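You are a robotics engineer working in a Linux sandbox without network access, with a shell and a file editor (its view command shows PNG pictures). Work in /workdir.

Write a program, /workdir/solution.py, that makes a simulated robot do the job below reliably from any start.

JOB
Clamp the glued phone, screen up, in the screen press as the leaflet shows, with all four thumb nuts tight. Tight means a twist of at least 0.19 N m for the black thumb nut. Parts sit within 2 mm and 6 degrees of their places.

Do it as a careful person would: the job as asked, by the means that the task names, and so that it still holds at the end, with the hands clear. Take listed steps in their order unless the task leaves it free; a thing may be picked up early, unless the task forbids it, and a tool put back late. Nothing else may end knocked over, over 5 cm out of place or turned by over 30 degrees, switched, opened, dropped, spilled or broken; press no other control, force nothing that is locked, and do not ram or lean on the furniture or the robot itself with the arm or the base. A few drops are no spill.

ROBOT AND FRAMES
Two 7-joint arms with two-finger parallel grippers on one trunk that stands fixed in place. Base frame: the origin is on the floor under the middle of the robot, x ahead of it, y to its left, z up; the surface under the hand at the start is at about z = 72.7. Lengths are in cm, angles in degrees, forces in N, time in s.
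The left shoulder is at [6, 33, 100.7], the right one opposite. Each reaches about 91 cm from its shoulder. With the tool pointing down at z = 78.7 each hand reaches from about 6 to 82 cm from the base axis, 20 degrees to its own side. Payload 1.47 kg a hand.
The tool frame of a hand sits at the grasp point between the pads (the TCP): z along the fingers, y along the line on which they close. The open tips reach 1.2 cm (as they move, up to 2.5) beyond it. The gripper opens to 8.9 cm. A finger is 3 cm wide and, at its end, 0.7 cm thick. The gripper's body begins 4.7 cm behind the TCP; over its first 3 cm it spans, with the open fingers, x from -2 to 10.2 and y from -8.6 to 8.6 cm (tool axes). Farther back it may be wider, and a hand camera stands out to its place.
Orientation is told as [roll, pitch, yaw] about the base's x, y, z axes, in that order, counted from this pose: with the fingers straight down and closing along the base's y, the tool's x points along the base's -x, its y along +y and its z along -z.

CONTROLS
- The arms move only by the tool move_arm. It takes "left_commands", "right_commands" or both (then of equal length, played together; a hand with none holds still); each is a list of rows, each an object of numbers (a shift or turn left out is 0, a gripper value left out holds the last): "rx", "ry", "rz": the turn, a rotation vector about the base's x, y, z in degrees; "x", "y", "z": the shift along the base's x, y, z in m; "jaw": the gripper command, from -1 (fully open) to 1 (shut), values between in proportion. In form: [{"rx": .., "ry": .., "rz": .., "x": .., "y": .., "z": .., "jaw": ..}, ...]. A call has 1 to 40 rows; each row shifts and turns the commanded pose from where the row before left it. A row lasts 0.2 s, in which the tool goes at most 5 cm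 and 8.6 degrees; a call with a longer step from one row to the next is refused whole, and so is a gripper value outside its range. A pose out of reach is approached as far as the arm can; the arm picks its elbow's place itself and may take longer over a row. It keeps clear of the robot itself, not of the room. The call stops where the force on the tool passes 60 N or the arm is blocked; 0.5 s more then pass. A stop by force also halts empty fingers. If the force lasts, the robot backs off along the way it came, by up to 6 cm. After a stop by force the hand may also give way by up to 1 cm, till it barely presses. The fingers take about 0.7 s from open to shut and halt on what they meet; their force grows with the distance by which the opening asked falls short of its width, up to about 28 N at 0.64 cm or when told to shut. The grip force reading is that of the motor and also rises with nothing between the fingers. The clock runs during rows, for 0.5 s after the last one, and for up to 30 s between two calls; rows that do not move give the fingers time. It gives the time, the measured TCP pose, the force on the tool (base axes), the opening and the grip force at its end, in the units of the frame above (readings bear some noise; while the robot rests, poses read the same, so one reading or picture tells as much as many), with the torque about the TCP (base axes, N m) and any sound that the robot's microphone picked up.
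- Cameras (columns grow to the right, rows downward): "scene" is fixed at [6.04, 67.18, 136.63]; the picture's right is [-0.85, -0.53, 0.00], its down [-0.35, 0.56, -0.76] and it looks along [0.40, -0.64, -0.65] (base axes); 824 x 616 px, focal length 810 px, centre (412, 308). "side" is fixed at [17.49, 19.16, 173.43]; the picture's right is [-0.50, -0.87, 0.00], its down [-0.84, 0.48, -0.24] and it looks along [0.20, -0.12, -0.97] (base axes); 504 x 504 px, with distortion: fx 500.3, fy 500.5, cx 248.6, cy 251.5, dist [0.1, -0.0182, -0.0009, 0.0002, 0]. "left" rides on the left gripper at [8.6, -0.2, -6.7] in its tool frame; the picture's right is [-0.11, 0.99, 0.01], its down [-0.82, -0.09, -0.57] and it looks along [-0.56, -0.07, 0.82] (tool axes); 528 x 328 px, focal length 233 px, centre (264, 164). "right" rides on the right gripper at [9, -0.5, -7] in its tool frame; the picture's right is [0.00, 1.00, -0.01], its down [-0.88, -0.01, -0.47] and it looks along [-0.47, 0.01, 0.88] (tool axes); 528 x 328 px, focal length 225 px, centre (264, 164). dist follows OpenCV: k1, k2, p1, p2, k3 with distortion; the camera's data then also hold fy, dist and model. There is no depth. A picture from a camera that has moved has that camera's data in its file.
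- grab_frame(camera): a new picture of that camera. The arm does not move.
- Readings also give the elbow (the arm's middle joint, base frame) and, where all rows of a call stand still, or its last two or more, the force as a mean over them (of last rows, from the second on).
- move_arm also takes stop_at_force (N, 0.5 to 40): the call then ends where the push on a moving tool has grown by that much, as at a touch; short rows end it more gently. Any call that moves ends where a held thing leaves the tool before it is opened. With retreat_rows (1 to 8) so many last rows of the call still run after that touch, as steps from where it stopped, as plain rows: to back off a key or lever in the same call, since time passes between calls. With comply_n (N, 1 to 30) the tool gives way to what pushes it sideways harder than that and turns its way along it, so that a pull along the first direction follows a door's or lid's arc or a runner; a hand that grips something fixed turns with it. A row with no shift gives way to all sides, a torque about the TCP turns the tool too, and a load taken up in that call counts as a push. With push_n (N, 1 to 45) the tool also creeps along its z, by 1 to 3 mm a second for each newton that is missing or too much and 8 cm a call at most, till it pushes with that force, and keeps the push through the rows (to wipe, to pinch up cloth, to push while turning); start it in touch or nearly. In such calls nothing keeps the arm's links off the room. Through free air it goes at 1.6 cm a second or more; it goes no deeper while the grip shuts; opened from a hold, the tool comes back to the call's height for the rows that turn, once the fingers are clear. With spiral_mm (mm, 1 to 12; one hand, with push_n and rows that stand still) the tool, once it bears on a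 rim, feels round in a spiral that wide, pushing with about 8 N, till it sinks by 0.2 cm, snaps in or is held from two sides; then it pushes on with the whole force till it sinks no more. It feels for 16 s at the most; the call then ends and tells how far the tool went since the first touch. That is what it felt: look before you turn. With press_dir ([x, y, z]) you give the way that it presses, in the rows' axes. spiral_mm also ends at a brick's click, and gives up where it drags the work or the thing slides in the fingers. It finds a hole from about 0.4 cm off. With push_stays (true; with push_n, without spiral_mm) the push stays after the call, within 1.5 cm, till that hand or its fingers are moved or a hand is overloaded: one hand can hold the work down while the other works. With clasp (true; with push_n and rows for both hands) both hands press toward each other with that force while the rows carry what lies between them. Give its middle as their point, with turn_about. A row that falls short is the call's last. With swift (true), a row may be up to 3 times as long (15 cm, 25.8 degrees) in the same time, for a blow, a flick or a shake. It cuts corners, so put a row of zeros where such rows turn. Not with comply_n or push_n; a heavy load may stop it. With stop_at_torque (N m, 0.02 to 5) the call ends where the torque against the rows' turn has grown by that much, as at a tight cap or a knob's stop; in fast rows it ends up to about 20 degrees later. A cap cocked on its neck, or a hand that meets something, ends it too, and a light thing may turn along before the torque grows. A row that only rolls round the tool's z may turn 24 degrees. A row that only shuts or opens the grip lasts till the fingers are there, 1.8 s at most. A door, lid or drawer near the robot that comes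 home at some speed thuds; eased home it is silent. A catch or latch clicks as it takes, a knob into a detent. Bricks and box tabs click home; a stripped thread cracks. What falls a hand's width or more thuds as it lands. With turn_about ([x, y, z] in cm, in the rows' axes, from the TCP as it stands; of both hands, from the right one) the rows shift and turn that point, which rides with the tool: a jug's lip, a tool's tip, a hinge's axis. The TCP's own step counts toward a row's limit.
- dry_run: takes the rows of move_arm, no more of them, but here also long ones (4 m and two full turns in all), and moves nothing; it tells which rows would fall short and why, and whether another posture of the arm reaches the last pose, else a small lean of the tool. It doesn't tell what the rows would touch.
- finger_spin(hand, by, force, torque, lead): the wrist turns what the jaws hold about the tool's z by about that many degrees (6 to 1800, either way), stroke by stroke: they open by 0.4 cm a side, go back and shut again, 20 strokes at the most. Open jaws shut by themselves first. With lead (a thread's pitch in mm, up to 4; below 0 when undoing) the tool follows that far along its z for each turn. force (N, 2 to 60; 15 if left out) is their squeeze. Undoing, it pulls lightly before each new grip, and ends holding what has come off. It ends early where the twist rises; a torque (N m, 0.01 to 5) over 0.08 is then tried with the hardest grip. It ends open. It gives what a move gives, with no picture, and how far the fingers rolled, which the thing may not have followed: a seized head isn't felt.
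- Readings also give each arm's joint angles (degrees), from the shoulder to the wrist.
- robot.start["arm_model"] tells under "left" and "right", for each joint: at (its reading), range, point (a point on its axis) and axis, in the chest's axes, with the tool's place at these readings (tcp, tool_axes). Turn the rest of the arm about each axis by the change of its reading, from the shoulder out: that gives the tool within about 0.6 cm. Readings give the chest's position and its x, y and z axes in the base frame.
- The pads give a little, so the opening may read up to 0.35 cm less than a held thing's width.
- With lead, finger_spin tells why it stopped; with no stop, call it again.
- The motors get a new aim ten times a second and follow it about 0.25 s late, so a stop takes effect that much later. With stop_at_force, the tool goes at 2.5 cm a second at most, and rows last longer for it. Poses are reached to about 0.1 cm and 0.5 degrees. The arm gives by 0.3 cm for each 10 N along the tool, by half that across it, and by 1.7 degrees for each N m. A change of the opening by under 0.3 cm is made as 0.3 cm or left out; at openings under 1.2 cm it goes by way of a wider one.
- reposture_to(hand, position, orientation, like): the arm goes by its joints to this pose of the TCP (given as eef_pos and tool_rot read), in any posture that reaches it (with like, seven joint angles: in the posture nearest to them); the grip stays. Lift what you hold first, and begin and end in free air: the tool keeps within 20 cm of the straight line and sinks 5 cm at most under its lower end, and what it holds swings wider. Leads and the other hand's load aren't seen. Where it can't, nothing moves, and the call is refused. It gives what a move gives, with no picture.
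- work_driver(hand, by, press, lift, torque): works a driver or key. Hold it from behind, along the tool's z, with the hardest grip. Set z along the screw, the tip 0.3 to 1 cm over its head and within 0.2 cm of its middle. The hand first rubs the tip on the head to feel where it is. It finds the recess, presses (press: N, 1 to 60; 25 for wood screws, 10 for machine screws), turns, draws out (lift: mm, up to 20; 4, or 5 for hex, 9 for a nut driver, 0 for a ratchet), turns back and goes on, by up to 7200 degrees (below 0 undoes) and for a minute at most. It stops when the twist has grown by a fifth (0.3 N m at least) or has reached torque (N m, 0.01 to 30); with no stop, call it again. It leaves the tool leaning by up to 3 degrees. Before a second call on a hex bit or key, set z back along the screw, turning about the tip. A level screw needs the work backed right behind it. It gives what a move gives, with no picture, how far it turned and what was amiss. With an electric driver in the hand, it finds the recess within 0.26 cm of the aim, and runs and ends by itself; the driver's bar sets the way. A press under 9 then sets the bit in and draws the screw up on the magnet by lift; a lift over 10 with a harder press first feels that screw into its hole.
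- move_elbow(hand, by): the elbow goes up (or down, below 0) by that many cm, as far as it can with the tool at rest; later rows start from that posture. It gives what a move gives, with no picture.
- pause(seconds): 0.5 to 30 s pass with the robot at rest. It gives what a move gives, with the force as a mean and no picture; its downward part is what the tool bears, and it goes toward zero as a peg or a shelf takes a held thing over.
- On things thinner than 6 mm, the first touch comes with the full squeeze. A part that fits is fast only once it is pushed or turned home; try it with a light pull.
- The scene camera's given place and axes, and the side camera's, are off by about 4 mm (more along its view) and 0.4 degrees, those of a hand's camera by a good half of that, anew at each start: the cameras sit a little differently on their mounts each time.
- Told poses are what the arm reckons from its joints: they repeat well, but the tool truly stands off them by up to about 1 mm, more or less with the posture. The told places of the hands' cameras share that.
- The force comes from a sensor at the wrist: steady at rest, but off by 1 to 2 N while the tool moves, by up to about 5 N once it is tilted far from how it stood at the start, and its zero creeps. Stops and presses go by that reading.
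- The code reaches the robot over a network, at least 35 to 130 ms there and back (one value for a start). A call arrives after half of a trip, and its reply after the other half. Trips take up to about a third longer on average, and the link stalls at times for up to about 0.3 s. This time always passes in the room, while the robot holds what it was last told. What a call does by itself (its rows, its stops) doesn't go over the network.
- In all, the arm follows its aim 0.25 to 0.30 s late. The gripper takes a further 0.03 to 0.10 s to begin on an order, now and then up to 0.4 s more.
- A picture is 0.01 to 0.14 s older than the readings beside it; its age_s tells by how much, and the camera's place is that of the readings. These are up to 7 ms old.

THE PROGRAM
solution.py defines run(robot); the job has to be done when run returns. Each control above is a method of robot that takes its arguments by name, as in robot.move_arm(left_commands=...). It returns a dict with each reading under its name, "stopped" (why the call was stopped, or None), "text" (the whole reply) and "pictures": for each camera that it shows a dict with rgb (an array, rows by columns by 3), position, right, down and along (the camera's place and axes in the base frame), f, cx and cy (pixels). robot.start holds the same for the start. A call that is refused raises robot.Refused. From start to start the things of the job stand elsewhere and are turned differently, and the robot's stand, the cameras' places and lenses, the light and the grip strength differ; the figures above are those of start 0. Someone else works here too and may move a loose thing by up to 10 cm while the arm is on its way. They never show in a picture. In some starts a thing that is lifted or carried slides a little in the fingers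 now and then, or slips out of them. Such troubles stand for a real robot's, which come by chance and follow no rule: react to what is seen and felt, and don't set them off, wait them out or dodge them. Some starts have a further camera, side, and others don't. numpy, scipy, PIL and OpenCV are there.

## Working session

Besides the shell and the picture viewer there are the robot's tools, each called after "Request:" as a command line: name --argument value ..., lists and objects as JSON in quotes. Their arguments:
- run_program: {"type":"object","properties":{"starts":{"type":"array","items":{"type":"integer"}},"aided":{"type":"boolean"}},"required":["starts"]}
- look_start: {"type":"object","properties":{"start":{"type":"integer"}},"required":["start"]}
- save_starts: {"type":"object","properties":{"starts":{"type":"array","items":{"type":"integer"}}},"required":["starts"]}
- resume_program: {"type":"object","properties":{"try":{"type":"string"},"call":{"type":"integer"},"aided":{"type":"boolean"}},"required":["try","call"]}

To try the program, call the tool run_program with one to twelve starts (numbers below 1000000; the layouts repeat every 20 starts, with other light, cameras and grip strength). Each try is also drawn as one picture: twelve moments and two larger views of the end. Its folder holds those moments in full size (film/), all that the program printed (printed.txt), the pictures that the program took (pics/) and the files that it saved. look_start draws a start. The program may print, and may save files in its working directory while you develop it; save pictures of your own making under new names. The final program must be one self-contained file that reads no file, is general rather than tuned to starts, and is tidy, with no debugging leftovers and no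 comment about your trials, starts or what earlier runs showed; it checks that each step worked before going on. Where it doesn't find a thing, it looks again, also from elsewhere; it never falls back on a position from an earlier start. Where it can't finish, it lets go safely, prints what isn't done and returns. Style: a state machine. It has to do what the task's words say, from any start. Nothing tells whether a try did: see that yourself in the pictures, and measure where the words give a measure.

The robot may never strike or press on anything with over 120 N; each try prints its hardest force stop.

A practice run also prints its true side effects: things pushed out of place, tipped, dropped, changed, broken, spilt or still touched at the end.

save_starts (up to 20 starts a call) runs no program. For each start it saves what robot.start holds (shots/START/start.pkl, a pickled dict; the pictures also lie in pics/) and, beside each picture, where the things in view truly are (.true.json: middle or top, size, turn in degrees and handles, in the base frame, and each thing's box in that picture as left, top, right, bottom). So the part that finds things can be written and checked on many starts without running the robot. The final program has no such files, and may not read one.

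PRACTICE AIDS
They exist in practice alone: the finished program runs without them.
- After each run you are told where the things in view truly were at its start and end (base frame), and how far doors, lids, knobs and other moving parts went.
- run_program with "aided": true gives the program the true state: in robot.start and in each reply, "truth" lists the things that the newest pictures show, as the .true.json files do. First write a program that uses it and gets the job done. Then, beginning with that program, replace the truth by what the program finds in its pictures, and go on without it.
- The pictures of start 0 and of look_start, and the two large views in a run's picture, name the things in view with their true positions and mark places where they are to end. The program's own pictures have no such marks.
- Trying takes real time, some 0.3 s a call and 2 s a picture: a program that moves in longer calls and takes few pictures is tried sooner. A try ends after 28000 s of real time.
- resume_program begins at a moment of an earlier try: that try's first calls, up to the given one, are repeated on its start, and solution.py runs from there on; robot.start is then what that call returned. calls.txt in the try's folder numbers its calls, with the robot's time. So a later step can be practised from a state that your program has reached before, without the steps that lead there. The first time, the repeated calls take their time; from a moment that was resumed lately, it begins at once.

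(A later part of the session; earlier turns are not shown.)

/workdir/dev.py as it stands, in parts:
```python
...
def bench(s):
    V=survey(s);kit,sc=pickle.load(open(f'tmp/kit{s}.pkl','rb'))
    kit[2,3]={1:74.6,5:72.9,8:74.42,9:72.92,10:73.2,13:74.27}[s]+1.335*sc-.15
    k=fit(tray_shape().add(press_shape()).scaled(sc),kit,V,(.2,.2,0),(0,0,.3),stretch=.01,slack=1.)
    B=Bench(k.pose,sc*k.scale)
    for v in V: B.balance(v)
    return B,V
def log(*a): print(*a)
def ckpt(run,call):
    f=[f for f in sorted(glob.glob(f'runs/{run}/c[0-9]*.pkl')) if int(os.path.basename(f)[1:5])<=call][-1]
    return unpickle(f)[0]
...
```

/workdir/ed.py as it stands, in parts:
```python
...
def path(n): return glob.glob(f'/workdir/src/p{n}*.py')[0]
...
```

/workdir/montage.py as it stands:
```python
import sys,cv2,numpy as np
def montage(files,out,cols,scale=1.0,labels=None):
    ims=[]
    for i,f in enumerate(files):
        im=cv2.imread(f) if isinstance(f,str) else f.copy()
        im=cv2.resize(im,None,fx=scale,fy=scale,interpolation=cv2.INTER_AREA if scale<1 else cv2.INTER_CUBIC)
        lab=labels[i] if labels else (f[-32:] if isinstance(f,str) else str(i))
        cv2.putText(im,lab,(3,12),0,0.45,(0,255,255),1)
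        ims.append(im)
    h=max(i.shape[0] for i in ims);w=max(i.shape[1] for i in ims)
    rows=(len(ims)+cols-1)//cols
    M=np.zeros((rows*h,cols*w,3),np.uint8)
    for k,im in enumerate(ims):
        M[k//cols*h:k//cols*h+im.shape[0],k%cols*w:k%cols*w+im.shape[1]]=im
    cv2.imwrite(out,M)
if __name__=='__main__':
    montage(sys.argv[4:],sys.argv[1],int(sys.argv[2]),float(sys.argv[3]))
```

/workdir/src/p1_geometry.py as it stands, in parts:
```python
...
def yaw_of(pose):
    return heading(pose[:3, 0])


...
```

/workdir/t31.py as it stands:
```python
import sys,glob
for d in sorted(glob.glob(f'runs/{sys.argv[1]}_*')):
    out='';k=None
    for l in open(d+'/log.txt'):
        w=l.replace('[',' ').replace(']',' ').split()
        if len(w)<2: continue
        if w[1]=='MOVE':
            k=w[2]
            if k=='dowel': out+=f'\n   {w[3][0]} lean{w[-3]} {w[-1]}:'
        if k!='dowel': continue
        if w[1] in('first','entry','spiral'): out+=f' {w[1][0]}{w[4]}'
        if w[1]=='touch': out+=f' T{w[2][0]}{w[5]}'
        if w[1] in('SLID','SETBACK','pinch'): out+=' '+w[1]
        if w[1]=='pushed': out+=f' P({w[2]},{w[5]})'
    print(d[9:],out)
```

Request:
run_program --starts '[100,102,103,106,111,115,117,118,101,104,107,109]'

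```text
start 100: the program ran to its end; ended at 710 s after 368 calls; force stops 0; side effects: none; picture: runs/036_start100/film.png
truly, at the start (base frame, cm): brass dowel middle [40.8, 18.8, 74.8], turned 30.0 degrees; brass dowel middle [33.8, -16.8, 74.8], turned -158.0 degrees; blue mould middle [52.1, 14.2, 74.7], turned -86.0 degrees; glued phone middle [51.9, 22.1, 74.7], turned 90.0 degrees; foam pad middle [51.0, 30.6, 74.6], turned -90.0 degrees; clear pressure plate middle [54.9, -14.6, 75.7], turned 90.0 degrees; red stop sleeve middle [31.2, 4.5, 73.7], turned 5.0 degrees; white washer middle [41.9, -9.9, 74.5], turned 89.0 degrees; red stop sleeve middle [35.5, 20.7, 74.4], turned -158.0 degrees; white washer middle [41.9, -15.8, 74.5], turned 88.0 degrees; red stop sleeve middle [34.4, 37.0, 73.7], turned -9.0 degrees; white washer middle [41.8, -21.8, 74.5], turned -89.0 degrees; red stop sleeve middle [33.8, 28.3, 74.4], turned -11.0 degrees; white washer middle [41.8, -27.9, 74.5], turned -99.0 degrees; black thumb nut middle [33.8, -11.4, 74.2], turned -125.0 degrees; black thumb nut middle [46.8, -27.5, 74.2], turned 166.0 degrees
truly, at the end (base frame, cm): brass dowel middle [42.9, 0.5, 75.5], turned -16.0 degrees; brass dowel middle [56.9, 0.4, 75.3], turned -133.0 degrees; blue mould middle [49.9, 0.4, 75.2], turned -90.0 degrees; glued phone middle [49.9, 0.5, 75.7], turned -91.0 degrees; foam pad middle [49.3, 0.3, 76.7], turned -92.0 degrees; clear pressure plate middle [54.9, -14.7, 75.7], turned 90.0 degrees; red stop sleeve middle [31.2, 4.5, 73.7], turned 5.0 degrees; white washer middle [42.0, -9.9, 74.5], turned 89.0 degrees; red stop sleeve middle [35.5, 20.7, 74.4], turned -158.0 degrees; white washer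 middle [42.0, -15.9, 74.5], turned 88.0 degrees; red stop sleeve middle [34.4, 37.0, 73.7], turned -9.0 degrees; white washer middle [41.9, -21.9, 74.5], turned -89.0 degrees; red stop sleeve middle [33.8, 28.3, 74.4], turned -11.0 degrees; white washer middle [41.8, -27.9, 74.5], turned -99.0 degrees; black thumb nut middle [33.8, -11.4, 74.2], turned -125.0 degrees; black thumb nut middle [46.8, -27.5, 74.2], turned 166.0 degrees
press_home: the pad is not home
pick: the pad is not where it was seen
choose: no pad is to be seen
choose: no pad is to be seen
Not done: 1 x pad to fit, 4 x sleeve to fit, 1 x plate to fit, 4 x washer to fit, 4 x nut to fit.

start 102: the program ran to its end; ended at 449 s after 197 calls; force stops 0; side effects: none; picture: runs/036_start102/film.png
truly, at the start (base frame, cm): brass dowel middle [42.9, 41.3, 74.2], turned 165.0 degrees; brass dowel middle [31.1, 13.6, 75.0], turned 164.0 degrees; blue mould middle [48.1, 18.9, 74.8], turned 96.0 degrees; glued phone middle [48.7, 27.3, 74.8], turned 94.0 degrees; foam pad middle [48.8, 35.5, 74.7], turned -91.0 degrees; clear pressure plate middle [49.4, -11.3, 75.9], turned -13.0 degrees; red stop sleeve middle [28.9, 9.5, 73.8], turned 91.0 degrees; white washer middle [39.6, -4.6, 74.6], turned 90.0 degrees; red stop sleeve middle [36.3, 42.1, 73.8], turned 4.0 degrees; white washer middle [39.5, -10.6, 74.6], turned -77.0 degrees; red stop sleeve middle [60.7, 24.5, 73.8], turned -124.0 degrees; white washer middle [39.5, -16.6, 74.6], turned -91.0 degrees; red stop sleeve middle [29.8, 26.8, 73.8], turned -50.0 degrees; white washer middle [39.4, -22.5, 74.6], turned 98.0 degrees; black thumb nut middle [37.4, 16.8, 74.4], turned 61.0 degrees; black thumb nut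 middle [31.0, -26.2, 74.4], turned -178.0 degrees
truly, at the end (base frame, cm): brass dowel middle [40.8, 5.9, 75.7], turned 89.0 degrees; brass dowel middle [31.2, 13.6, 75.0], turned 164.0 degrees; blue mould middle [48.2, 18.9, 74.8], turned 96.0 degrees; glued phone middle [48.8, 27.2, 74.8], turned 94.0 degrees; foam pad middle [48.8, 35.5, 74.7], turned -91.0 degrees; clear pressure plate middle [49.4, -11.3, 75.9], turned -13.0 degrees; red stop sleeve middle [28.9, 9.5, 73.8], turned 91.0 degrees; white washer middle [39.6, -4.6, 74.6], turned 90.0 degrees; red stop sleeve middle [36.3, 42.1, 73.8], turned 4.0 degrees; white washer middle [39.6, -10.6, 74.6], turned -77.0 degrees; red stop sleeve middle [60.7, 24.5, 73.8], turned -124.0 degrees; white washer middle [39.5, -16.6, 74.6], turned -91.0 degrees; red stop sleeve middle [29.8, 26.8, 73.8], turned -50.0 degrees; white washer middle [39.4, -22.5, 74.6], turned 98.0 degrees; black thumb nut middle [37.4, 16.8, 74.4], turned 61.0 degrees; black thumb nut middle [31.0, -26.2, 74.4], turned -178.0 degrees
press_home: the dowel is not home
insert: stopped in row 12 (left hand): the force on the tool changed by as much as was asked; the commanded 
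insert: stopped in row 12 (left hand): the force on the tool changed by as much as was asked; the commanded 
insert: stopped in row 12 (left hand): the force on the tool changed by as much as was asked; the commanded 
Not done: 2 x dowel to fit, 1 x mould to fit, 1 x phone to fit, 1 x pad to fit, 4 x sleeve to fit, 1 x plate to fit, 4 x washer to fit, 4 x nut to fit.

start 103: the program ran to its end; ended at 686 s after 359 calls; force stops 0; side effects: none; picture: runs/036_start103/film.png
truly, at the start (base frame, cm): brass dowel middle [41.9, 0.3, 75.9], turned 132.0 degrees; brass dowel middle [42.9, 16.2, 75.9], turned 28.0 degrees; blue mould middle [57.4, 8.2, 75.8], turned 96.0 degrees; glued phone middle [58.0, 16.1, 75.8], turned 96.0 degrees; foam pad middle [54.0, 24.4, 75.7], turned -76.0 degrees; clear pressure plate middle [67.0, -21.0, 76.9], turned -93.0 degrees; red stop sleeve middle [49.9, -29.9, 75.6], turned -1.0 degrees; white washer middle [55.4, -18.1, 75.6], turned -83.0 degrees; red stop sleeve middle [66.4, 17.4, 75.6], turned 158.0 degrees; white washer middle [56.9, -24.0, 75.6], turned -57.0 degrees; red stop sleeve middle [39.0, 18.1, 75.6], turned -67.0 degrees; white washer middle [58.3, -29.9, 75.6], turned 110.0 degrees; red stop sleeve middle [38.3, 22.5, 75.6], turned 99.0 degrees; white washer middle [59.9, -35.9, 75.6], turned -80.0 degrees; black thumb nut middle [50.4, -16.9, 75.3], turned 122.0 degrees; black thumb nut middle [44.0, -5.1, 75.3], turned -93.0 degrees
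truly, at the end (base frame, cm): brass dowel middle [53.7, -7.5, 76.4], turned 130.0 degrees; brass dowel middle [67.4, -4.0, 76.7], turned 88.0 degrees; blue mould middle [60.6, -5.7, 76.4], turned 104.0 degrees; glued phone middle [60.6, -5.7, 76.9], turned -76.0 degrees; foam pad middle [60.7, -5.6, 78.1], turned -75.0 degrees; clear pressure plate middle [67.0, -21.1, 76.9], turned -93.0 degrees; red stop sleeve middle [49.9, -29.9, 75.6], turned -1.0 degrees; white washer middle [55.4, -18.1, 75.6], turned -83.0 degrees; red stop sleeve middle [66.4, 17.4, 75.6], turned 158.0 degrees; white washer middle [56.9, -24.0, 75.6], turned -57.0 degrees; red stop sleeve middle [39.0, 18.1, 75.6], turned -67.0 degrees; white washer middle [58.4, -29.9, 75.6], turned 110.0 degrees; red stop sleeve middle [38.3, 22.5, 75.6], turned 99.0 degrees; white washer middle [59.9, -35.9, 75.6], turned -80.0 degrees; black thumb nut middle [50.4, -16.9, 75.3], turned 122.0 degrees; black thumb nut middle [44.0, -5.1, 75.3], turned -93.0 degrees
press_home: the pad is not home
press_home: the pad is not home
pick: the pad is not where it was seen
pick: the pad is not where it was seen
Not done: 1 x pad to fit, 4 x sleeve to fit, 1 x plate to fit, 4 x washer to fit, 4 x nut to fit.

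start 106: the program ran to its end; ended at 532 s after 239 calls; force stops 0; side effects: none; picture: runs/036_start106/film.png
truly, at the start (base frame, cm): brass dowel middle [42.3, 10.3, 75.2], turned 64.0 degrees; brass dowel middle [56.9, -35.7, 75.2], turned -67.0 degrees; blue mould middle [60.1, 3.3, 75.1], turned 89.0 degrees; glued phone middle [60.1, 12.5, 75.1], turned 88.0 degrees; foam pad middle [59.7, 20.3, 75.0], turned -92.0 degrees; clear pressure plate middle [60.5, -25.6, 76.2], turned 89.0 degrees; red stop sleeve middle [40.4, 20.2, 74.1], turned 15.0 degrees; white washer middle [49.4, -21.0, 74.9], turned 96.0 degrees; red stop sleeve middle [69.1, -13.3, 74.8], turned 52.0 degrees; white washer middle [49.2, -27.2, 74.9], turned -92.0 degrees; red stop sleeve middle [44.3, 0.7, 74.8], turned 166.0 degrees; white washer middle [49.1, -33.2, 74.9], turned -108.0 degrees; red stop sleeve middle [49.4, 24.3, 74.8], turned -115.0 degrees; white washer middle [48.9, -39.4, 74.9], turned 77.0 degrees; black thumb nut middle [40.8, -15.9, 74.6], turned 147.0 degrees; black thumb nut middle [41.3, -24.1, 74.6], turned 60.0 degrees
truly, at the end (base frame, cm): brass dowel middle [65.1, -10.6, 76.0], turned 74.0 degrees; brass dowel middle [50.7, -10.3, 75.8], turned -12.0 degrees; blue mould middle [60.1, 3.3, 75.1], turned 89.0 degrees; glued phone middle [60.1, 12.5, 75.1], turned 88.0 degrees; foam pad middle [59.7, 20.3, 75.0], turned -92.0 degrees; clear pressure plate middle [60.5, -25.6, 76.2], turned 89.0 degrees; red stop sleeve middle [40.4, 20.2, 74.1], turned 15.0 degrees; white washer middle [49.5, -21.0, 74.9], turned 96.0 degrees; red stop sleeve middle [69.2, -13.2, 74.8], turned 52.0 degrees; white washer middle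 [49.3, -27.1, 74.9], turned -92.0 degrees; red stop sleeve middle [44.4, 0.7, 74.8], turned 166.0 degrees; white washer middle [49.1, -33.2, 74.9], turned -108.0 degrees; red stop sleeve middle [49.4, 24.4, 74.8], turned -115.0 degrees; white washer middle [48.9, -39.4, 74.9], turned 77.0 degrees; black thumb nut middle [40.9, -15.9, 74.6], turned 147.0 degrees; black thumb nut middle [41.3, -24.1, 74.6], turned 60.0 degrees
press_home: the dowel is not home
pick: the dowel is not where it was seen
pick: the dowel is not where it was seen
press_home: a place on the press is out of reach
Not done: 1 x dowel to fit, 1 x mould to fit, 1 x phone to fit, 1 x pad to fit, 4 x sleeve to fit, 1 x plate to fit, 4 x washer to fit, 4 x nut to fit.

start 111: the program ran to its end; ended at 1473 s after 815 calls; force stops 0; side effects: none; picture: runs/036_start111/film.png
truly, at the start (base frame, cm): brass dowel middle [63.4, -0.5, 75.6], turned -69.0 degrees; brass dowel middle [32.8, -3.3, 74.8], turned -44.0 degrees; blue mould middle [52.5, 0.7, 75.4], turned 101.0 degrees; glued phone middle [54.0, 8.9, 75.4], turned -85.0 degrees; foam pad middle [54.9, 16.8, 75.3], turned -97.0 degrees; clear pressure plate middle [52.9, -29.3, 76.4], turned 72.0 degrees; red stop sleeve middle [38.9, -12.1, 75.2], turned -120.0 degrees; white washer middle [42.0, -20.6, 75.2], turned 90.0 degrees; red stop sleeve middle [42.4, -0.2, 75.2], turned -78.0 degrees; white washer middle [41.4, -26.4, 75.2], turned 66.0 degrees; red stop sleeve middle [32.0, -10.0, 74.5], turned 20.0 degrees; white washer middle [40.8, -32.1, 75.2], turned 65.0 degrees; red stop sleeve middle [46.6, 25.5, 74.5], turned 33.0 degrees; white washer middle [40.1, -37.8, 75.2], turned -95.0 degrees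; black thumb nut middle [33.2, -37.7, 75.0], turned 128.0 degrees; black thumb nut middle [40.0, -46.9, 74.3], turned -157.0 degrees
truly, at the end (base frame, cm): brass dowel middle [57.3, -12.4, 76.0], turned -40.0 degrees; brass dowel middle [44.0, -10.7, 76.0], turned -52.0 degrees; blue mould middle [50.7, -11.6, 76.0], turned 83.0 degrees; glued phone middle [50.7, -11.7, 76.4], turned -97.0 degrees; foam pad middle [50.6, -11.5, 77.1], turned -97.0 degrees; clear pressure plate middle [50.7, -11.5, 78.8], turned 83.0 degrees; red stop sleeve middle [45.9, -6.4, 76.5], turned -41.0 degrees; white washer middle [46.0, -6.4, 78.3], turned 149.0 degrees; red stop sleeve middle [44.8, -15.3, 76.5], turned -5.0 degrees; white washer middle [44.8, -15.2, 78.3], turned 84.0 degrees; red stop sleeve middle [56.6, -7.8, 76.5], turned 58.0 degrees; white washer middle [55.4, -16.6, 78.3], turned 123.0 degrees; red stop sleeve middle [55.5, -16.6, 76.5], turned 49.0 degrees; white washer middle [56.5, -7.7, 78.3], turned 1.0 degrees; black thumb nut middle [45.9, -6.5, 79.2], turned 56.0 degrees; black thumb nut middle [56.5, -7.8, 79.2], turned 159.0 degrees
The phone is clamped.

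start 115: the program ran to its end; ended at 1559 s after 829 calls; force stops 0; side effects: none; picture: runs/036_start115/film.png
truly, at the start (base frame, cm): brass dowel middle [65.7, -5.3, 74.9], turned -115.0 degrees; brass dowel middle [39.2, -21.0, 74.9], turned -76.0 degrees; blue mould middle [58.2, 3.8, 74.8], turned -88.0 degrees; glued phone middle [59.2, 13.8, 74.8], turned -81.0 degrees; foam pad middle [59.3, 22.5, 74.7], turned -97.0 degrees; clear pressure plate middle [55.6, -33.3, 75.5], turned -131.0 degrees; red stop sleeve middle [68.1, 16.3, 74.5], turned -164.0 degrees; white washer middle [45.3, -17.0, 74.6], turned 88.0 degrees; red stop sleeve middle [40.6, -3.2, 74.5], turned 164.0 degrees; white washer middle [44.5, -23.0, 74.6], turned -92.0 degrees; red stop sleeve middle [44.7, 21.3, 74.5], turned 20.0 degrees; white washer middle [43.8, -29.0, 74.6], turned 83.0 degrees; red stop sleeve middle [49.8, 13.6, 74.5], turned -165.0 degrees; white washer middle [42.9, -35.0, 74.6], turned -104.0 degrees; black thumb nut middle [36.0, -26.7, 74.3], turned -99.0 degrees; black thumb nut middle [60.4, -20.0, 74.3], turned -104.0 degrees
truly, at the end (base frame, cm): brass dowel middle [61.5, -8.6, 75.5], turned -83.0 degrees; brass dowel middle [47.5, -6.7, 75.4], turned -53.0 degrees; blue mould middle [54.5, -7.6, 75.3], turned -98.0 degrees; glued phone middle [54.6, -7.6, 75.8], turned -98.0 degrees; foam pad middle [54.6, -7.7, 76.5], turned -98.0 degrees; clear pressure plate middle [54.6, -7.7, 78.3], turned -98.0 degrees; red stop sleeve middle [48.3, -11.6, 75.9], turned 107.0 degrees; white washer middle [49.6, -2.3, 77.8], turned 43.0 degrees; red stop sleeve middle [60.8, -3.8, 75.9], turned -157.0 degrees; white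 washer middle [60.8, -3.7, 77.8], turned -136.0 degrees; red stop sleeve middle [59.4, -13.1, 75.9], turned -31.0 degrees; white washer middle [48.3, -11.4, 77.8], turned 22.0 degrees; red stop sleeve middle [49.6, -2.2, 75.9], turned 115.0 degrees; white washer middle [59.5, -13.0, 77.8], turned 178.0 degrees; black thumb nut middle [48.2, -11.5, 78.7], turned 77.0 degrees; black thumb nut middle [60.7, -3.8, 78.7], turned 47.0 degrees
pick: the sleeve is not where it was seen
insert: the plate did not go down
The phone is clamped.

start 117: the program ran to its end; ended at 502 s after 225 calls; force stops 0; side effects: none; picture: runs/036_start117/film.png
truly, at the start (base frame, cm): brass dowel middle [37.8, -19.6, 75.5], turned 146.0 degrees; brass dowel middle [50.4, 18.5, 75.5], turned 29.0 degrees; blue mould middle [59.4, 10.2, 75.4], turned 87.0 degrees; glued phone middle [59.2, 18.1, 75.4], turned -97.0 degrees; foam pad middle [59.9, 28.4, 75.3], turned -96.0 degrees; clear pressure plate middle [58.7, -17.7, 76.5], turned 83.0 degrees; red stop sleeve middle [41.7, 1.4, 75.1], turned 6.0 degrees; white washer middle [46.5, -12.2, 75.2], turned -78.0 degrees; red stop sleeve middle [39.3, 4.6, 75.1], turned -108.0 degrees; white washer middle [45.8, -18.4, 75.2], turned -118.0 degrees; red stop sleeve middle [48.9, 12.5, 75.1], turned -146.0 degrees; white washer middle [45.1, -24.6, 75.2], turned -92.0 degrees; red stop sleeve middle [48.8, 24.0, 75.1], turned -109.0 degrees; white washer middle [44.5, -30.7, 75.2], turned 92.0 degrees; black thumb nut middle [39.5, 20.5, 74.3], turned -33.0 degrees; black thumb nut middle [41.9, -34.3, 74.9], turned 141.0 degrees
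truly, at the end (base frame, cm): brass dowel middle [62.9, -3.1, 76.2], turned 178.0 degrees; brass dowel middle [48.5, -1.6, 76.2], turned -21.0 degrees; blue mould middle [59.5, 10.1, 75.4], turned 87.0 degrees; glued phone middle [59.3, 18.1, 75.4], turned -97.0 degrees; foam pad middle [60.0, 28.4, 75.3], turned -96.0 degrees; clear pressure plate middle [58.7, -17.7, 76.5], turned 83.0 degrees; red stop sleeve middle [41.8, 1.3, 75.1], turned 6.0 degrees; white washer middle [46.5, -12.3, 75.2], turned -78.0 degrees; red stop sleeve middle [39.3, 4.5, 75.1], turned -108.0 degrees; white washer middle [45.9, -18.4, 75.2], turned -118.0 degrees; red stop sleeve middle [48.9, 12.5, 75.1], turned -146.0 degrees; white washer middle [45.2, -24.6, 75.2], turned -92.0 degrees; red stop sleeve middle [48.9, 23.9, 75.1], turned -109.0 degrees; white washer middle [44.5, -30.7, 75.2], turned 92.0 degrees; black thumb nut middle [39.5, 20.5, 74.2], turned -33.0 degrees; black thumb nut middle [42.0, -34.3, 74.9], turned 142.0 degrees
press_home: the dowel is not home
press_home: a place on the press is out of reach
press_home: a place on the press is out of reach
press_home: a place on the press is out of reach
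Not done: 1 x dowel to fit, 1 x mould to fit, 1 x phone to fit, 1 x pad to fit, 4 x sleeve to fit, 1 x plate to fit, 4 x washer to fit, 4 x nut to fit.

start 118: the program ran to its end; ended at 1437 s after 757 calls; force stops 0; side effects: none; picture: runs/036_start118/film.png
truly, at the start (base frame, cm): brass dowel middle [54.6, -22.8, 75.9], turned -17.0 degrees; brass dowel middle [36.1, 1.1, 75.9], turned -136.0 degrees; blue mould middle [48.9, 5.6, 75.7], turned 66.0 degrees; glued phone middle [51.5, 13.2, 75.7], turned -108.0 degrees; foam pad middle [52.5, 23.2, 75.6], turned -97.0 degrees; clear pressure plate middle [48.7, -37.8, 76.3], turned 148.0 degrees; red stop sleeve middle [55.5, -17.3, 75.5], turned -37.0 degrees; white washer middle [38.4, -17.3, 75.5], turned 96.0 degrees; red stop sleeve middle [30.8, 8.4, 74.7], turned 19.0 degrees; white washer middle [37.7, -23.4, 75.5], turned -113.0 degrees; red stop sleeve middle [59.9, 0.9, 75.5], turned 150.0 degrees; white washer middle [37.0, -29.5, 75.5], turned 106.0 degrees; red stop sleeve middle [41.7, 29.6, 74.7], turned -67.0 degrees; white washer middle [36.2, -35.7, 75.5], turned 78.0 degrees; black thumb nut middle [30.6, -26.7, 75.3], turned -87.0 degrees; black thumb nut middle [36.7, -40.4, 75.3], turned 3.0 degrees
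truly, at the end (base frame, cm): brass dowel middle [55.0, -8.4, 76.4], turned 38.0 degrees; brass dowel middle [40.7, -6.7, 76.4], turned -142.0 degrees; blue mould middle [47.9, -7.5, 76.3], turned 83.0 degrees; glued phone middle [47.8, -7.6, 76.8], turned -97.0 degrees; foam pad middle [47.9, -7.5, 77.5], turned -97.0 degrees; clear pressure plate middle [47.9, -7.5, 79.4], turned 83.0 degrees; red stop sleeve middle [53.0, -12.9, 76.9], turned -30.0 degrees; white washer middle [42.7, -2.0, 78.9], turned 115.0 degrees; red stop sleeve middle [41.5, -11.6, 76.9], turned -31.0 degrees; white washer middle [54.2, -3.4, 78.9], turned -143.0 degrees; red stop sleeve middle [54.2, -3.5, 76.9], turned 91.0 degrees; white washer middle [41.6, -11.5, 78.9], turned 61.0 degrees; red stop sleeve middle [42.7, -2.0, 76.9], turned -165.0 degrees; white washer middle [53.0, -12.9, 78.9], turned 34.0 degrees; black thumb nut middle [54.1, -3.5, 79.8], turned -15.0 degrees; black thumb nut middle [53.0, -13.0, 79.8], turned -179.0 degrees
choose: no nut is within reach
choose: no nut is within reach
choose: no nut is to be seen
choose: no nut is within reach
Not done: 1 x nut to fit.

start 101: the program ran to its end; ended at 1090 s after 569 calls; force stops 0; side effects: none; picture: runs/036_start101/film.png
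truly, at the start (base frame, cm): brass dowel middle [52.6, -2.2, 75.9], turned 177.0 degrees; brass dowel middle [81.5, -1.7, 75.9], turned 37.0 degrees; blue mould middle [71.9, 8.3, 75.8], turned 93.0 degrees; glued phone middle [71.6, 17.1, 75.8], turned 82.0 degrees; foam pad middle [73.0, 25.0, 75.7], turned -95.0 degrees; clear pressure plate middle [71.8, -22.7, 76.9], turned -20.0 degrees; red stop sleeve middle [52.3, 17.2, 74.7], turned 146.0 degrees; white washer middle [60.7, -15.5, 75.6], turned 76.0 degrees; red stop sleeve middle [53.3, 21.1, 74.7], turned 20.0 degrees; white washer middle [60.1, -21.7, 75.6], turned -103.0 degrees; red stop sleeve middle [62.9, 16.2, 75.5], turned 178.0 degrees; white washer middle [59.6, -27.8, 75.6], turned -82.0 degrees; red stop sleeve middle [56.5, 29.2, 75.5], turned 133.0 degrees; white washer middle [59.2, -34.0, 75.6], turned 71.0 degrees; black thumb nut middle [56.3, -41.0, 74.5], turned 91.0 degrees; black thumb nut middle [52.0, -13.6, 75.3], turned -36.0 degrees
truly, at the end (base frame, cm): brass dowel middle [62.4, -5.1, 76.4], turned 148.0 degrees; brass dowel middle [76.5, -6.2, 76.7], turned -20.0 degrees; blue mould middle [69.5, -5.7, 76.4], turned 85.0 degrees; glued phone middle [69.5, -5.8, 76.9], turned -95.0 degrees; foam pad middle [69.4, -5.6, 78.4], turned -95.0 degrees; clear pressure plate middle [71.8, -22.7, 76.9], turned -20.0 degrees; red stop sleeve middle [52.3, 17.2, 74.7], turned 146.0 degrees; white washer middle [60.7, -15.5, 75.6], turned 76.0 degrees; red stop sleeve middle [53.3, 21.1, 74.7], turned 20.0 degrees; white washer middle [60.1, -21.7, 75.6], turned -103.0 degrees; red stop sleeve middle [63.0, 16.2, 75.5], turned 178.0 degrees; white washer middle [59.7, -27.8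, 75.6], turned -82.0 degrees; red stop sleeve middle [56.5, 29.2, 75.5], turned 133.0 degrees; white washer middle [59.2, -34.0, 75.6], turned 71.0 degrees; black thumb nut middle [56.3, -41.0, 74.5], turned 91.0 degrees; black thumb nut middle [52.1, -13.6, 75.3], turned -36.0 degrees
press_home: the dowel is not home
press_home: the pad is not home
insert: the pad is not seen in the fingers
choose: no pad is within reach
choose: no pad is within reach
Not done: 1 x pad to fit, 4 x sleeve to fit, 1 x plate to fit, 4 x washer to fit, 4 x nut to fit.

start 104: the program ran to its end; ended at 453 s after 218 calls; force stops 0; side effects: none; picture: runs/036_start104/film.png
truly, at the start (base frame, cm): brass dowel middle [49.6, 29.7, 74.4], turned -69.0 degrees; brass dowel middle [67.5, -29.1, 74.4], turned -76.0 degrees; blue mould middle [64.9, 12.8, 74.2], turned -87.0 degrees; glued phone middle [67.1, 21.8, 74.2], turned 110.0 degrees; foam pad middle [63.6, 31.3, 74.1], turned -83.0 degrees; clear pressure plate middle [72.5, -16.4, 75.3], turned 16.0 degrees; red stop sleeve middle [77.2, 12.2, 74.0], turned -143.0 degrees; white washer middle [60.1, -10.9, 74.0], turned 76.0 degrees; red stop sleeve middle [50.3, 1.0, 74.0], turned -168.0 degrees; white washer middle [60.8, -17.1, 74.0], turned -86.0 degrees; red stop sleeve middle [47.5, 5.0, 73.2], turned -125.0 degrees; white washer middle [61.6, -23.1, 74.0], turned -80.0 degrees; red stop sleeve middle [47.7, 12.9, 74.0], turned -60.0 degrees; white washer middle [62.4, -29.2, 74.0], turned 88.0 degrees; black thumb nut middle [51.1, -4.0, 73.8], turned 83.0 degrees; black thumb nut middle [54.4, -33.4, 73.8], turned 86.0 degrees
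truly, at the end (base frame, cm): brass dowel middle [59.8, -0.3, 74.9], turned -110.0 degrees; brass dowel middle [74.1, 0.5, 75.3], turned 21.0 degrees; blue mould middle [64.9, 12.8, 74.2], turned -87.0 degrees; glued phone middle [67.1, 21.8, 74.2], turned 110.0 degrees; foam pad middle [63.7, 31.3, 74.1], turned -83.0 degrees; clear pressure plate middle [72.5, -16.4, 75.3], turned 16.0 degrees; red stop sleeve middle [77.2, 12.2, 74.0], turned -143.0 degrees; white washer middle [60.1, -10.9, 74.0], turned 76.0 degrees; red stop sleeve middle [50.3, 1.0, 74.0], turned -168.0 degrees; white washer middle [60.8, -17.1, 74.0], turned -86.0 degrees; red stop sleeve middle [47.5, 5.0, 73.2], turned -125.0 degrees; white washer middle [61.6, -23.1, 74.0], turned -80.0 degrees; red stop sleeve middle [47.7, 12.9, 74.0], turned -60.0 degrees; white washer middle [62.4, -29.2, 74.0], turned 88.0 degrees; black thumb nut middle [51.1, -4.0, 73.8], turned 83.0 degrees; black thumb nut middle [54.4, -33.4, 73.8], turned 86.0 degrees
press_home: the dowel is not home
press_home: a place on the press is out of reach
choose: no dowel is within reach
press_home: a place on the press is out of reach
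Not done: 1 x dowel to fit, 1 x mould to fit, 1 x phone to fit, 1 x pad to fit, 4 x sleeve to fit, 1 x plate to fit, 4 x washer to fit, 4 x nut to fit.

start 107: the program ran to its end; ended at 1612 s after 828 calls; force stops 0; side effects: none; picture: runs/036_start107/film.png
truly, at the start (base frame, cm): brass dowel middle [30.3, 26.4, 75.8], turned 120.0 degrees; brass dowel middle [30.7, -6.7, 75.8], turned -26.0 degrees; blue mould middle [44.7, 15.0, 75.7], turned 97.0 degrees; glued phone middle [42.0, 25.1, 75.7], turned -88.0 degrees; foam pad middle [42.5, 33.9, 75.6], turned -88.0 degrees; clear pressure plate middle [45.1, -27.4, 76.0], turned 159.0 degrees; red stop sleeve middle [31.3, 39.4, 74.7], turned -95.0 degrees; white washer middle [35.4, -7.2, 75.5], turned -77.0 degrees; red stop sleeve middle [53.3, 22.3, 75.5], turned -63.0 degrees; white washer middle [35.7, -13.2, 75.5], turned -105.0 degrees; red stop sleeve middle [23.9, 21.1, 74.7], turned -134.0 degrees; white washer middle [35.9, -19.2, 75.5], turned -100.0 degrees; red stop sleeve middle [28.7, 28.6, 75.5], turned -137.0 degrees; white washer middle [36.2, -25.2, 75.5], turned 106.0 degrees; black thumb nut middle [49.0, -6.0, 75.2], turned 15.0 degrees; black thumb nut middle [41.4, -6.7, 75.2], turned 82.0 degrees
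truly, at the end (base frame, cm): brass dowel middle [49.9, 3.5, 76.4], turned -62.0 degrees; brass dowel middle [35.9, 3.4, 76.4], turned -15.0 degrees; blue mould middle [42.9, 3.5, 76.3], turned 90.0 degrees; glued phone middle [42.9, 3.4, 76.8], turned -89.0 degrees; foam pad middle [42.9, 3.4, 77.4], turned -89.0 degrees; clear pressure plate middle [43.0, 3.5, 79.2], turned 90.0 degrees; red stop sleeve middle [37.3, 8.1, 76.8], turned 158.0 degrees; white washer middle [37.4, -1.2, 78.7], turned -78.0 degrees; red stop sleeve middle [37.3, -1.2, 76.8], turned -139.0 degrees; white washer middle [48.6, -1.1, 78.7], turned -31.0 degrees; red stop sleeve middle [48.7, -1.2, 76.8], turned -114.0 degrees; white washer middle [48.6, 8.2, 78.7], turned -147.0 degrees; red stop sleeve middle [48.5, 8.3, 76.8], turned -102.0 degrees; white washer middle [37.3, 8.1, 78.7], turned -137.0 degrees; black thumb nut middle [37.3, -1.3, 79.6], turned -40.0 degrees; black thumb nut middle [48.6, -1.1, 79.6], turned -10.0 degrees
pick: the phone did not come up
The phone is clamped.

start 109: the program ran to its end; ended at 2001 s after 1007 calls; force stops 0; side effects: none; picture: runs/036_start109/film.png
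truly, at the start (base frame, cm): brass dowel middle [38.3, -15.1, 74.2], turned -18.0 degrees; brass dowel middle [31.9, 6.7, 73.4], turned -29.0 degrees; blue mould middle [51.2, 10.2, 74.0], turned 102.0 degrees; glued phone middle [51.4, 18.6, 74.0], turned 104.0 degrees; foam pad middle [48.3, 25.9, 73.9], turned -80.0 degrees; clear pressure plate middle [57.8, -17.9, 75.1], turned 25.0 degrees; red stop sleeve middle [61.2, 22.1, 72.9], turned 100.0 degrees; white washer middle [46.8, -14.0, 73.8], turned -65.0 degrees; red stop sleeve middle [62.3, 14.1, 73.1], turned 29.0 degrees; white washer middle [47.8, -19.7, 73.8], turned 97.0 degrees; red stop sleeve middle [41.7, 14.1, 73.8], turned 100.0 degrees; white washer middle [48.9, -25.4, 73.8], turned -65.0 degrees; red stop sleeve middle [32.8, 1.4, 73.1], turned -117.0 degrees; white washer middle [49.9, -31.0, 73.8], turned 108.0 degrees; black thumb nut middle [42.6, -29.1, 73.6], turned -70.0 degrees; black thumb nut middle [56.0, -32.8, 73.6], turned -98.0 degrees
truly, at the end (base frame, cm): brass dowel middle [58.9, -1.6, 74.8], turned -4.0 degrees; blue mould middle [52.2, -2.9, 74.6], turned 101.0 degrees; glued phone middle [52.3, -2.9, 75.1], turned -79.0 degrees; foam pad middle [52.3, -2.9, 75.7], turned -79.0 degrees; clear pressure plate middle [52.3, -2.9, 77.4], turned 101.0 degrees; red stop sleeve middle [47.8, -8.3, 75.1], turned 49.0 degrees; white washer middle [58.3, -6.2, 76.9], turned -62.0 degrees; red stop sleeve middle [58.4, -6.3, 75.1], turned -10.0 degrees; white washer middle [46.1, 0.6, 76.9], turned 25.0 degrees; red stop sleeve middle [56.8, 2.5, 75.1], turned 63.0 degrees; white washer middle [47.8, -8.2, 76.9], turned 25.0 degrees; red stop sleeve middle [46.2, 0.5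, 75.1], turned -56.0 degrees; white washer middle [56.7, 2.5, 76.9], turned -160.0 degrees; black thumb nut middle [47.8, -8.3, 77.8], turned 31.0 degrees; black thumb nut middle [46.1, 0.5, 77.8], turned -72.0 degrees; black thumb nut middle [58.4, -6.3, 77.8], turned 170.0 degrees
press_home: the dowel is not home
pick: the sleeve is not where it was seen
insert: stopped in row 6 (right hand): the held thing left the tool; the commanded pose is now the measured 
The phone is clamped.
```

```bash
cd /workdir && sed -i 's/out+=f. P({w\[2\]},{w\[5\]})./out+=f" P({w[2]},{w[3]},{w[4]})"/' t31.py && python t31.py 036 | cut -c1-260; grep -h "gauge\|tuck" runs/036_*/log.txt | sed 's/  */ /g' | cut -c1-100 | head -60
```

```text
start100 
   l lean0. 1: f0.79 e0.69 s0.28 Tl0.43 P(-5.9,5.5,32.7) Tl0.34 P(-6.6,5.8,31.1) Tl0.29 P(-4.6,4.3,27.7) Tl0.16 pinch pinch
   r lean0. 0: e0.04 Tr0.02 pinch pinch
start101 
   l lean0. 1: e0.04 Tl-0.01 pinch pinch
   r lean30. 0: f0.79 e0.53 Tr0.51 P(-6.4,0.7,17.) Tr0.24 P(-1.7,-0.7,3.5) Tr-1.19 SETBACK
   r lean15. None:
   r lean62. None:
   r lean20. 0: f0.77 e0.67 s-0.01 Tr0.28 P(-6.5,-1.8,16.3) Tr0.24 P(-16.7,-2.9,19.4) Tr0.16 pinch pinch
start102 
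   l lean0. 1: f0.84 e0.73 s0.5 Tl0.48 P(-1.,1.1,3.4) Tl0.39 P(-1.2,0.8,3.4) Tl0.42 P(-2.1,0.5,4.5) Tl0.4 SETBACK
   l lean0. 1: SETBACK
   l lean0. 1: SETBACK SETBACK
start103 
   l lean0. 1: e0.05 Tl0.01 pinch pinch
   l lean10. 0: f0.83 e0.64 Tl0.5 P(-1.3,0.9,18.1) Tl0.23 P(-5.3,3.2,17.5) Tl0.15 pinch pinch
start104 
   l lean0. 1: f0.8 e0.02 Tl-0.02 pinch pinch
   r lean20. 0: f0.85 e0.71 s0.54 Tr0.23 P(1.1,0.6,5.) Tr-0.83 SETBACK SETBACK SETBACK SETBACK
start106 
   r lean0. 1: f0.77 e0.49 Tr0.41 P(-8.7,-2.9,30.4) Tr0.19 P(-9.9,-6.,31.) Tr0.1 pinch pinch
   r lean0. 0: f0.82 e0.62 Tr0.55 P(-5.2,-1.5,24.6) Tr0.34 P(-8.1,-3.3,24.9) Tr0.27 P(-11.3,-5.4,26.4) Tr0.25 SETBACK
   l lean62. None: SETBACK
   r lean0. 0: SETBACK SETBACK
start107 
   l lean0. 1: f0.85 e0.84 s0.17 Tl0.13 P(-1.7,0.6,3.1) Tl0.05 pinch pinch
   l lean10. 0: f0.8 e0.4 Tl0.35 P(-9.1,6.8,31.9) Tl0.22 P(-12.2,8.8,32.2) Tl0.13 pinch pinch
start109 
   l lean0. 1: e0.2 Tl-0. pinch pinch
   r lean0. 0: f0.74 e0.73 s0.27 Tr0.4 P(-5.3,-4.2,24.4) Tr0.34 P(-10.7,-7.8,28.4) Tr0.32 P(-10.9,-7.5,27.2) Tr0.32 SETBACK
   l lean0. 0: f0.76 e0.75 s0.13 Tl0.33 P(-0.3,-1.7,19.6) Tl0.17 P(-5.4,2.,21.1) Tl0.14 pinch pinch
start111 
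   r lean0. 1: e0.07 Tr0.01 pinch pinch
   r lean0. 0: f0.88 e0.86 s-0.02 Tr0.03 pinch pinch
start115 
   r lean0. 1: f0.25 e0.04 Tr0.01 pinch pinch
   r lean0. 0: f0.65 e0.38 Tr0.34 P(-7.6,-3.1,24.1) Tr0.2 P(-10.9,-4.6,25.1) Tr0.12 pinch pinch
start117 
   l lean0. 1: f0.82 e0.59 Tl0.56 P(-6.5,5.2,27.6) Tl0.28 P(-7.9,6.6,27.2) Tl0.24 P(-10.9,8.9,29.1) Tl0.16 pinch pinch
   r lean0. 0: f0.84 e0.58 Tr0.53 P(-9.5,-2.9,25.8) Tr0.32 P(-10.5,-4.9,26.2) Tr0.26 P(-12.5,-6.1,27.2) Tr0.25 SETBACK SETBACK SETBACK SETBACK
start118 
   l lean0. 1: f0.25 e-0.01 Tl0. pinch pinch
   r lean0. 0: e0.05 Tr-0.02 pinch pinch
[34] gauge left [49.87 0.44 74.73] -0.476 1.0 0.956
[46] gauge right [49.85 0.59 74.69] -0.414 1.0 0.95
[75] tuck left 22 6 0.058
[137] tuck right 23 19 0.022
[154] tuck right 16 7 0.024
[174] tuck right 15 8 0.036
[209] tuck left 33 15 0.014
[250] tuck left 16 10 0.017
[310] tuck left 21 17 0.014
[326] tuck right 20 5 0.022
[329] tuck right 29 14 0.032
[336] tuck right 37 13 0.064
[26] tuck left 24 16 0.028
[31] tuck left 15 15 0.022
[36] gauge left [69.62 -5.68 75.96] -4.736 0.997 0.983
[40] tuck right 17 8 0.057
[49] gauge right [69.57 -5.59 75.83] -4.617 0.997 0.945
[61] tuck left 17 12 0.02
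[68] tuck left 16 16 0.054
[72] tuck left 18 13 0.052
[81] tuck left 21 13 0.045
[95] tuck left 15 15 0.022
[114] tuck right 24 11 0.042
[123] tuck right 25 17 0.066
[158] tuck right 27 16 0.052
[161] tuck left 19 14 0.032
[166] tuck left 15 8 0.037
[174] tuck right 23 1 0.115
[194] tuck right 15 7 0.03
[202] tuck right 22 22 0.014
[224] tuck right -67 -4 0.132
[233] tuck right 23 16 0.087
[259] tuck right 21 21 0.01
[278] tuck left 17 9 0.035
[312] tuck left 34 29 0.032
[473] tuck left 27 13 0.094
[476] tuck right 20 10 0.091
[491] tuck right 19 14 0.046
[494] tuck left 19 14 0.045
[499] tuck left 15 8 0.046
[507] tuck right 19 11 0.082
[537] tuck left 16 9 0.037
[544] tuck left 22 9 0.06
[557] tuck left 20 14 0.014
[34] gauge left [47.45 5.51 74.85] -0.93 0.998 0.959
[38] tuck right 16 10 0.022
[47] gauge right [47.6 5.75 74.91] -0.69 0.997 0.93
[123] tuck right -44 -14 0.07
[169] tuck right 17 10 0.051
[26] tuck left 22 15 0.073
[35] gauge left [60.55 -5.87 75.93] 14.097 0.993 0.978
[47] gauge right [60.68 -5.59 75.98] 14.21 0.994 0.971
[65] tuck left 20 14 0.044
[77] tuck left 25 7 0.03
[146] tuck right 21 14 0.03
[207] tuck left 42 20 0.066
[224] tuck left 20 10 0.024
[266] tuck left 38 16 0.094
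[278] tuck right 25 7 0.052
[324] tuck left 17 11 0.059
```

```bash
cd /workdir && grep -n -B3 -A3 "pushed" runs/036_start117/log.txt | tail -32 | cut -c1-220; grep -n "" runs/036_start117/calls.txt | sed -n '150,160p' | cut -c1-300
```

```text
41-[88] STATE PRESS_HOME 174.1 01:46:06
42-[92]   stop: stopped in row 14 (left hand): the force on the tool changed by as much as was asked; the commanded pose now lies on the row's line, as far along as the tool got
43-[92] touch left [ 0.05 -0.05  0.56] -220.0 0.0
44:[93] pushed [-6.5  5.2 27.6]
45-[96]   stop: stopped in row 17 (left hand): the force on the tool changed by as much as was asked; the commanded pose now lies on the row's line, as far along as the tool got
46-[96] touch left [-0.07 -0.04  0.28] -220.0 0.0
47:[97] pushed [-7.9  6.6 27.2]
48-[100]   stop: stopped in row 18 (left hand): the force on the tool changed by as much as was asked; the commanded pose now lies on the row's line, as far along as the tool got
49-[100] touch left [ 0.05 -0.03  0.24] -220.0 0.0
50:[101] pushed [-10.9   8.9  29.1]
51-[104]   stop: stopped in row 19 (left hand): the force on the tool changed by as much as was asked; the commanded pose now lies on the row's line, as far along as the tool got
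52-[104] touch left [-0.05 -0.04  0.16] -220.0 0.0
53-[104] STATE STRAIGHTEN 228.6 01:48:32
--
74-[144] STATE PRESS_HOME 302.5 01:50:16
75-[148]   stop: stopped in row 14 (right hand): the force on the tool changed by as much as was asked; the commanded pose now lies on the row's line, as far along as the tool got
76-[148] touch right [-0.01  0.04  0.53] -160.0 0.0
77:[149] pushed [-9.5 -2.9 25.8]
78-[152]   stop: stopped in row 18 (right hand): the force on the tool changed by as much as was asked; the commanded pose now lies on the row's line, as far along as the tool got
79-[152] touch right [ 0.   -0.01  0.32] -160.0 0.0
80:[153] pushed [-10.5  -4.9  26.2]
81-[156]   stop: stopped in row 18 (right hand): the force on the tool changed by as much as was asked; the commanded pose now lies on the row's line, as far along as the tool got
82-[156] touch right [0.01 0.02 0.26] -160.0 0.0
83:[157] pushed [-12.5  -6.1  27.2]
84-[160]   stop: stopped in row 18 (right hand): the force on the tool changed by as much as was asked; the commanded pose now lies on the row's line, as far along as the tool got
85-[160] touch right [0.01 0.06 0.25] -160.0 0.0
86-[160] SETBACK the dowel is not home 
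150:150 322.8 s move_arm
151:151 324.0 s move_arm
152:152 328.2 s move_arm
153:153 335.2 s move_arm
154:154 337.3 s move_arm
155:155 338.5 s move_arm
156:156 342.8 s move_arm
157:157 349.6 s move_arm
158:158 351.7 s move_arm
159:159 352.9 s move_arm
160:160 357.1 s move_arm
```

```bash
cd /workdir && cat > t33.py <<'E'
from dev import *
R=[]
for d in sorted(glob.glob('runs/02[5-9]_*')+glob.glob('runs/03*')):
    if not os.path.exists(d+'/log.txt'): continue
    k=None
    for l in open(d+'/log.txt'):
        w=l.replace('[',' ').replace(']',' ').split()
        if len(w)<2: continue
        if w[1]=='MOVE':
            k=w[2]
            if k=='dowel' and w[-1]!='None':
                try: ky=yaw_of(ckpt(d[5:],int(w[0])).bench.kit)
                except Exception as e: k=None;continue
                R.append([(float(w[-4])-ky),d[5:],w[-3],''])
            else: k=None
        if k!='dowel': continue
        if w[1] in('first','entry','spiral'): R[-1][-1]+=f' {w[1][0]}{w[4]}'
        if w[1]=='touch': R[-1][-1]+=f' T{w[5]}'
for r in sorted(R,key=lambda r:(round(r[0]/15)*15%90,r[0])):
    if r[3]: print(round(r[0]/15)*15%90,round(r[0]),*r[1:])
E
python t33.py
```

```text
30 120 034_start14 0.  f0.77 e0.67 s0.25 T0.4 T-0.01
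30 120 034_start1 0.  f0.46 e0.45 T0.89 T-1.03
30 120 031_start1 0.  e0.28
30 120 036_start107 0.  f0.85 e0.84 s0.17 T0.13 T0.05
30 120 034_start16 0.  f0.37 e0.04 T0.02
30 120 034_start16 0.  f0.76 e0.74 s0.52 T0.48 T0.07
30 120 036_start101 0.  e0.04 T-0.01
30 120 032_start1 0.  e0.03 T0.02
30 120 036_start109 0.  e0.2 T-0.
30 120 036_start109 0.  f0.76 e0.75 s0.13 T0.33 T0.17 T0.14
30 120 036_start102 0.  f0.84 e0.73 s0.5 T0.48 T0.39 T0.42 T0.4
30 120 036_start103 0.  e0.05 T0.01
30 120 032_start2 0.  e0.1 T-0.
30 120 032_start2 0.  e0.8 s0.18 T0.1 T0.05
30 120 032_start8 0.  e0.73 s-0.04 T0.02
30 120 031_start8 0.  e0.02 T0.01
30 120 034_start8 0.  f0.85 e0.84 s0.04 T0.
30 120 036_start118 0.  f0.25 e-0.01 T0.
30 120 032_start17 0.  e0.78 s0.51 T0.56 T0.06
30 120 031_start17 0.  e0.76 s0.51
30 120 036_start117 0.  f0.82 e0.59 T0.56 T0.28 T0.24 T0.16
30 120 036_start104 0.  f0.8 e0.02 T-0.02
30 120 036_start100 0.  f0.79 e0.69 s0.28 T0.43 T0.34 T0.29 T0.16
30 121 036_start107 10.  f0.8 e0.4 T0.35 T0.22 T0.13
45 135 034_start14 10.  f0.75 e0.71 s0.06 T0.25 T-0.1
45 135 036_start103 10.  f0.83 e0.64 T0.5 T0.23 T0.15
45 135 032_start3 10.  e0.62 T0.5 T-0.08
45 136 034_start4 10.  e0.05 T-0.07
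45 225 034_start19 10.  e0.03 T-0.01
45 225 034_start12 10.  f0.69 e-0.01 T-0.02
60 237 034_start10 0.  f0.82 e0.77 s0.42 T0.37 T0.05
60 240 036_start106 0.  f0.77 e0.49 T0.41 T0.19 T0.1
60 240 034_start1 30.  f0.79 e0.75 s0.23 T0.32 T0.01
60 240 034_start1 0.  f0.59 e0.01 T0.01
60 240 031_start1 30.  e0.78 s0.21 T0.3 T0.03
60 240 032_start6 0.  e0.76 s0.1 T0.11 T0.13 T0.13 T0.1
60 240 032_start6 0.  e0.73 s0.06 T0.06
60 240 036_start101 30.  f0.79 e0.53 T0.51 T0.24 T-1.19
60 240 036_start101 20.  f0.77 e0.67 s-0.01 T0.28 T0.24 T0.16
60 240 032_start13 0.  e0.81 s0.34 T0.32 T0.05
60 240 032_start1 30.  e0.9 s0.24 T0.29 T0.07
60 240 036_start109 0.  f0.74 e0.73 s0.27 T0.4 T0.34 T0.32 T0.32
60 240 034_start9 0.  f0.78 e0.56 T0.52 T-0.
60 240 034_start9 0.  f0.51 e0.52 T-0.96
60 240 034_start9 0.  f0.75 e0.73 s0.14 T0.28 T0.03
60 240 032_start9 0.  e0.75 s0.31 T0.35 T-0.02
60 240 032_start9 0.  e0.77 s0.3 T0.31 T-0.03
60 240 031_start13 0.  e0.79 s0.38
60 240 031_start13 0.  e1.07 s0.45 T0.2 T0.03
60 240 031_start13 0.  e0.84 s0.21
60 240 036_start111 0.  e0.07 T0.01
60 240 036_start111 0.  f0.88 e0.86 s-0.02 T0.03
60 240 034_start13 0.  f0.77 e0.57 T0.58 T0.02
60 240 034_start13 0.  f0.81 e0.61 T0.59 T0.04
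60 240 034_start7 0.  f0.8 e0.72 s0.31 T0.39 T0.05
60 240 034_start8 0.  f0.84 e-0. T-0.02
60 240 034_start19 0.  f0.73 e0.34 T0.3 T0.06
60 240 036_start118 0.  e0.05 T-0.02
60 240 032_start3 0.  e0.14 T-0.06
60 240 034_start12 0.  e0.06 T-0.09
60 240 034_start4 0.  f0.81 e0.78 s0.49 T0.36 T-0.1
60 240 032_start17 0.  e0.88 s0.53 T0.59 T0.1 T0.1 T0.1
60 240 031_start17 0.  e0.82 s0.57 T0.62 T0.09 T0.09 T0.08
60 240 036_start117 0.  f0.84 e0.58 T0.53 T0.32 T0.26 T0.25
60 240 036_start115 0.  f0.25 e0.04 T0.01
60 240 036_start115 0.  f0.65 e0.38 T0.34 T0.2 T0.12
60 240 034_start5 0.  f0.76 e0.56 T0.52 T0.
60 240 034_start5 0.  f0.73 e0.54 T0.54 T0.02
60 240 034_start10 0.  f0.8 e0.75 s0.53 T0.46 T0.13
60 240 036_start104 20.  f0.85 e0.71 s0.54 T0.23 T-0.83
60 240 036_start100 0.  e0.04 T0.02
60 241 036_start106 0.  f0.82 e0.62 T0.55 T0.34 T0.27 T0.25
60 241 032_start13 0.  e0.85 s0.37 T0.35 T0.05
```

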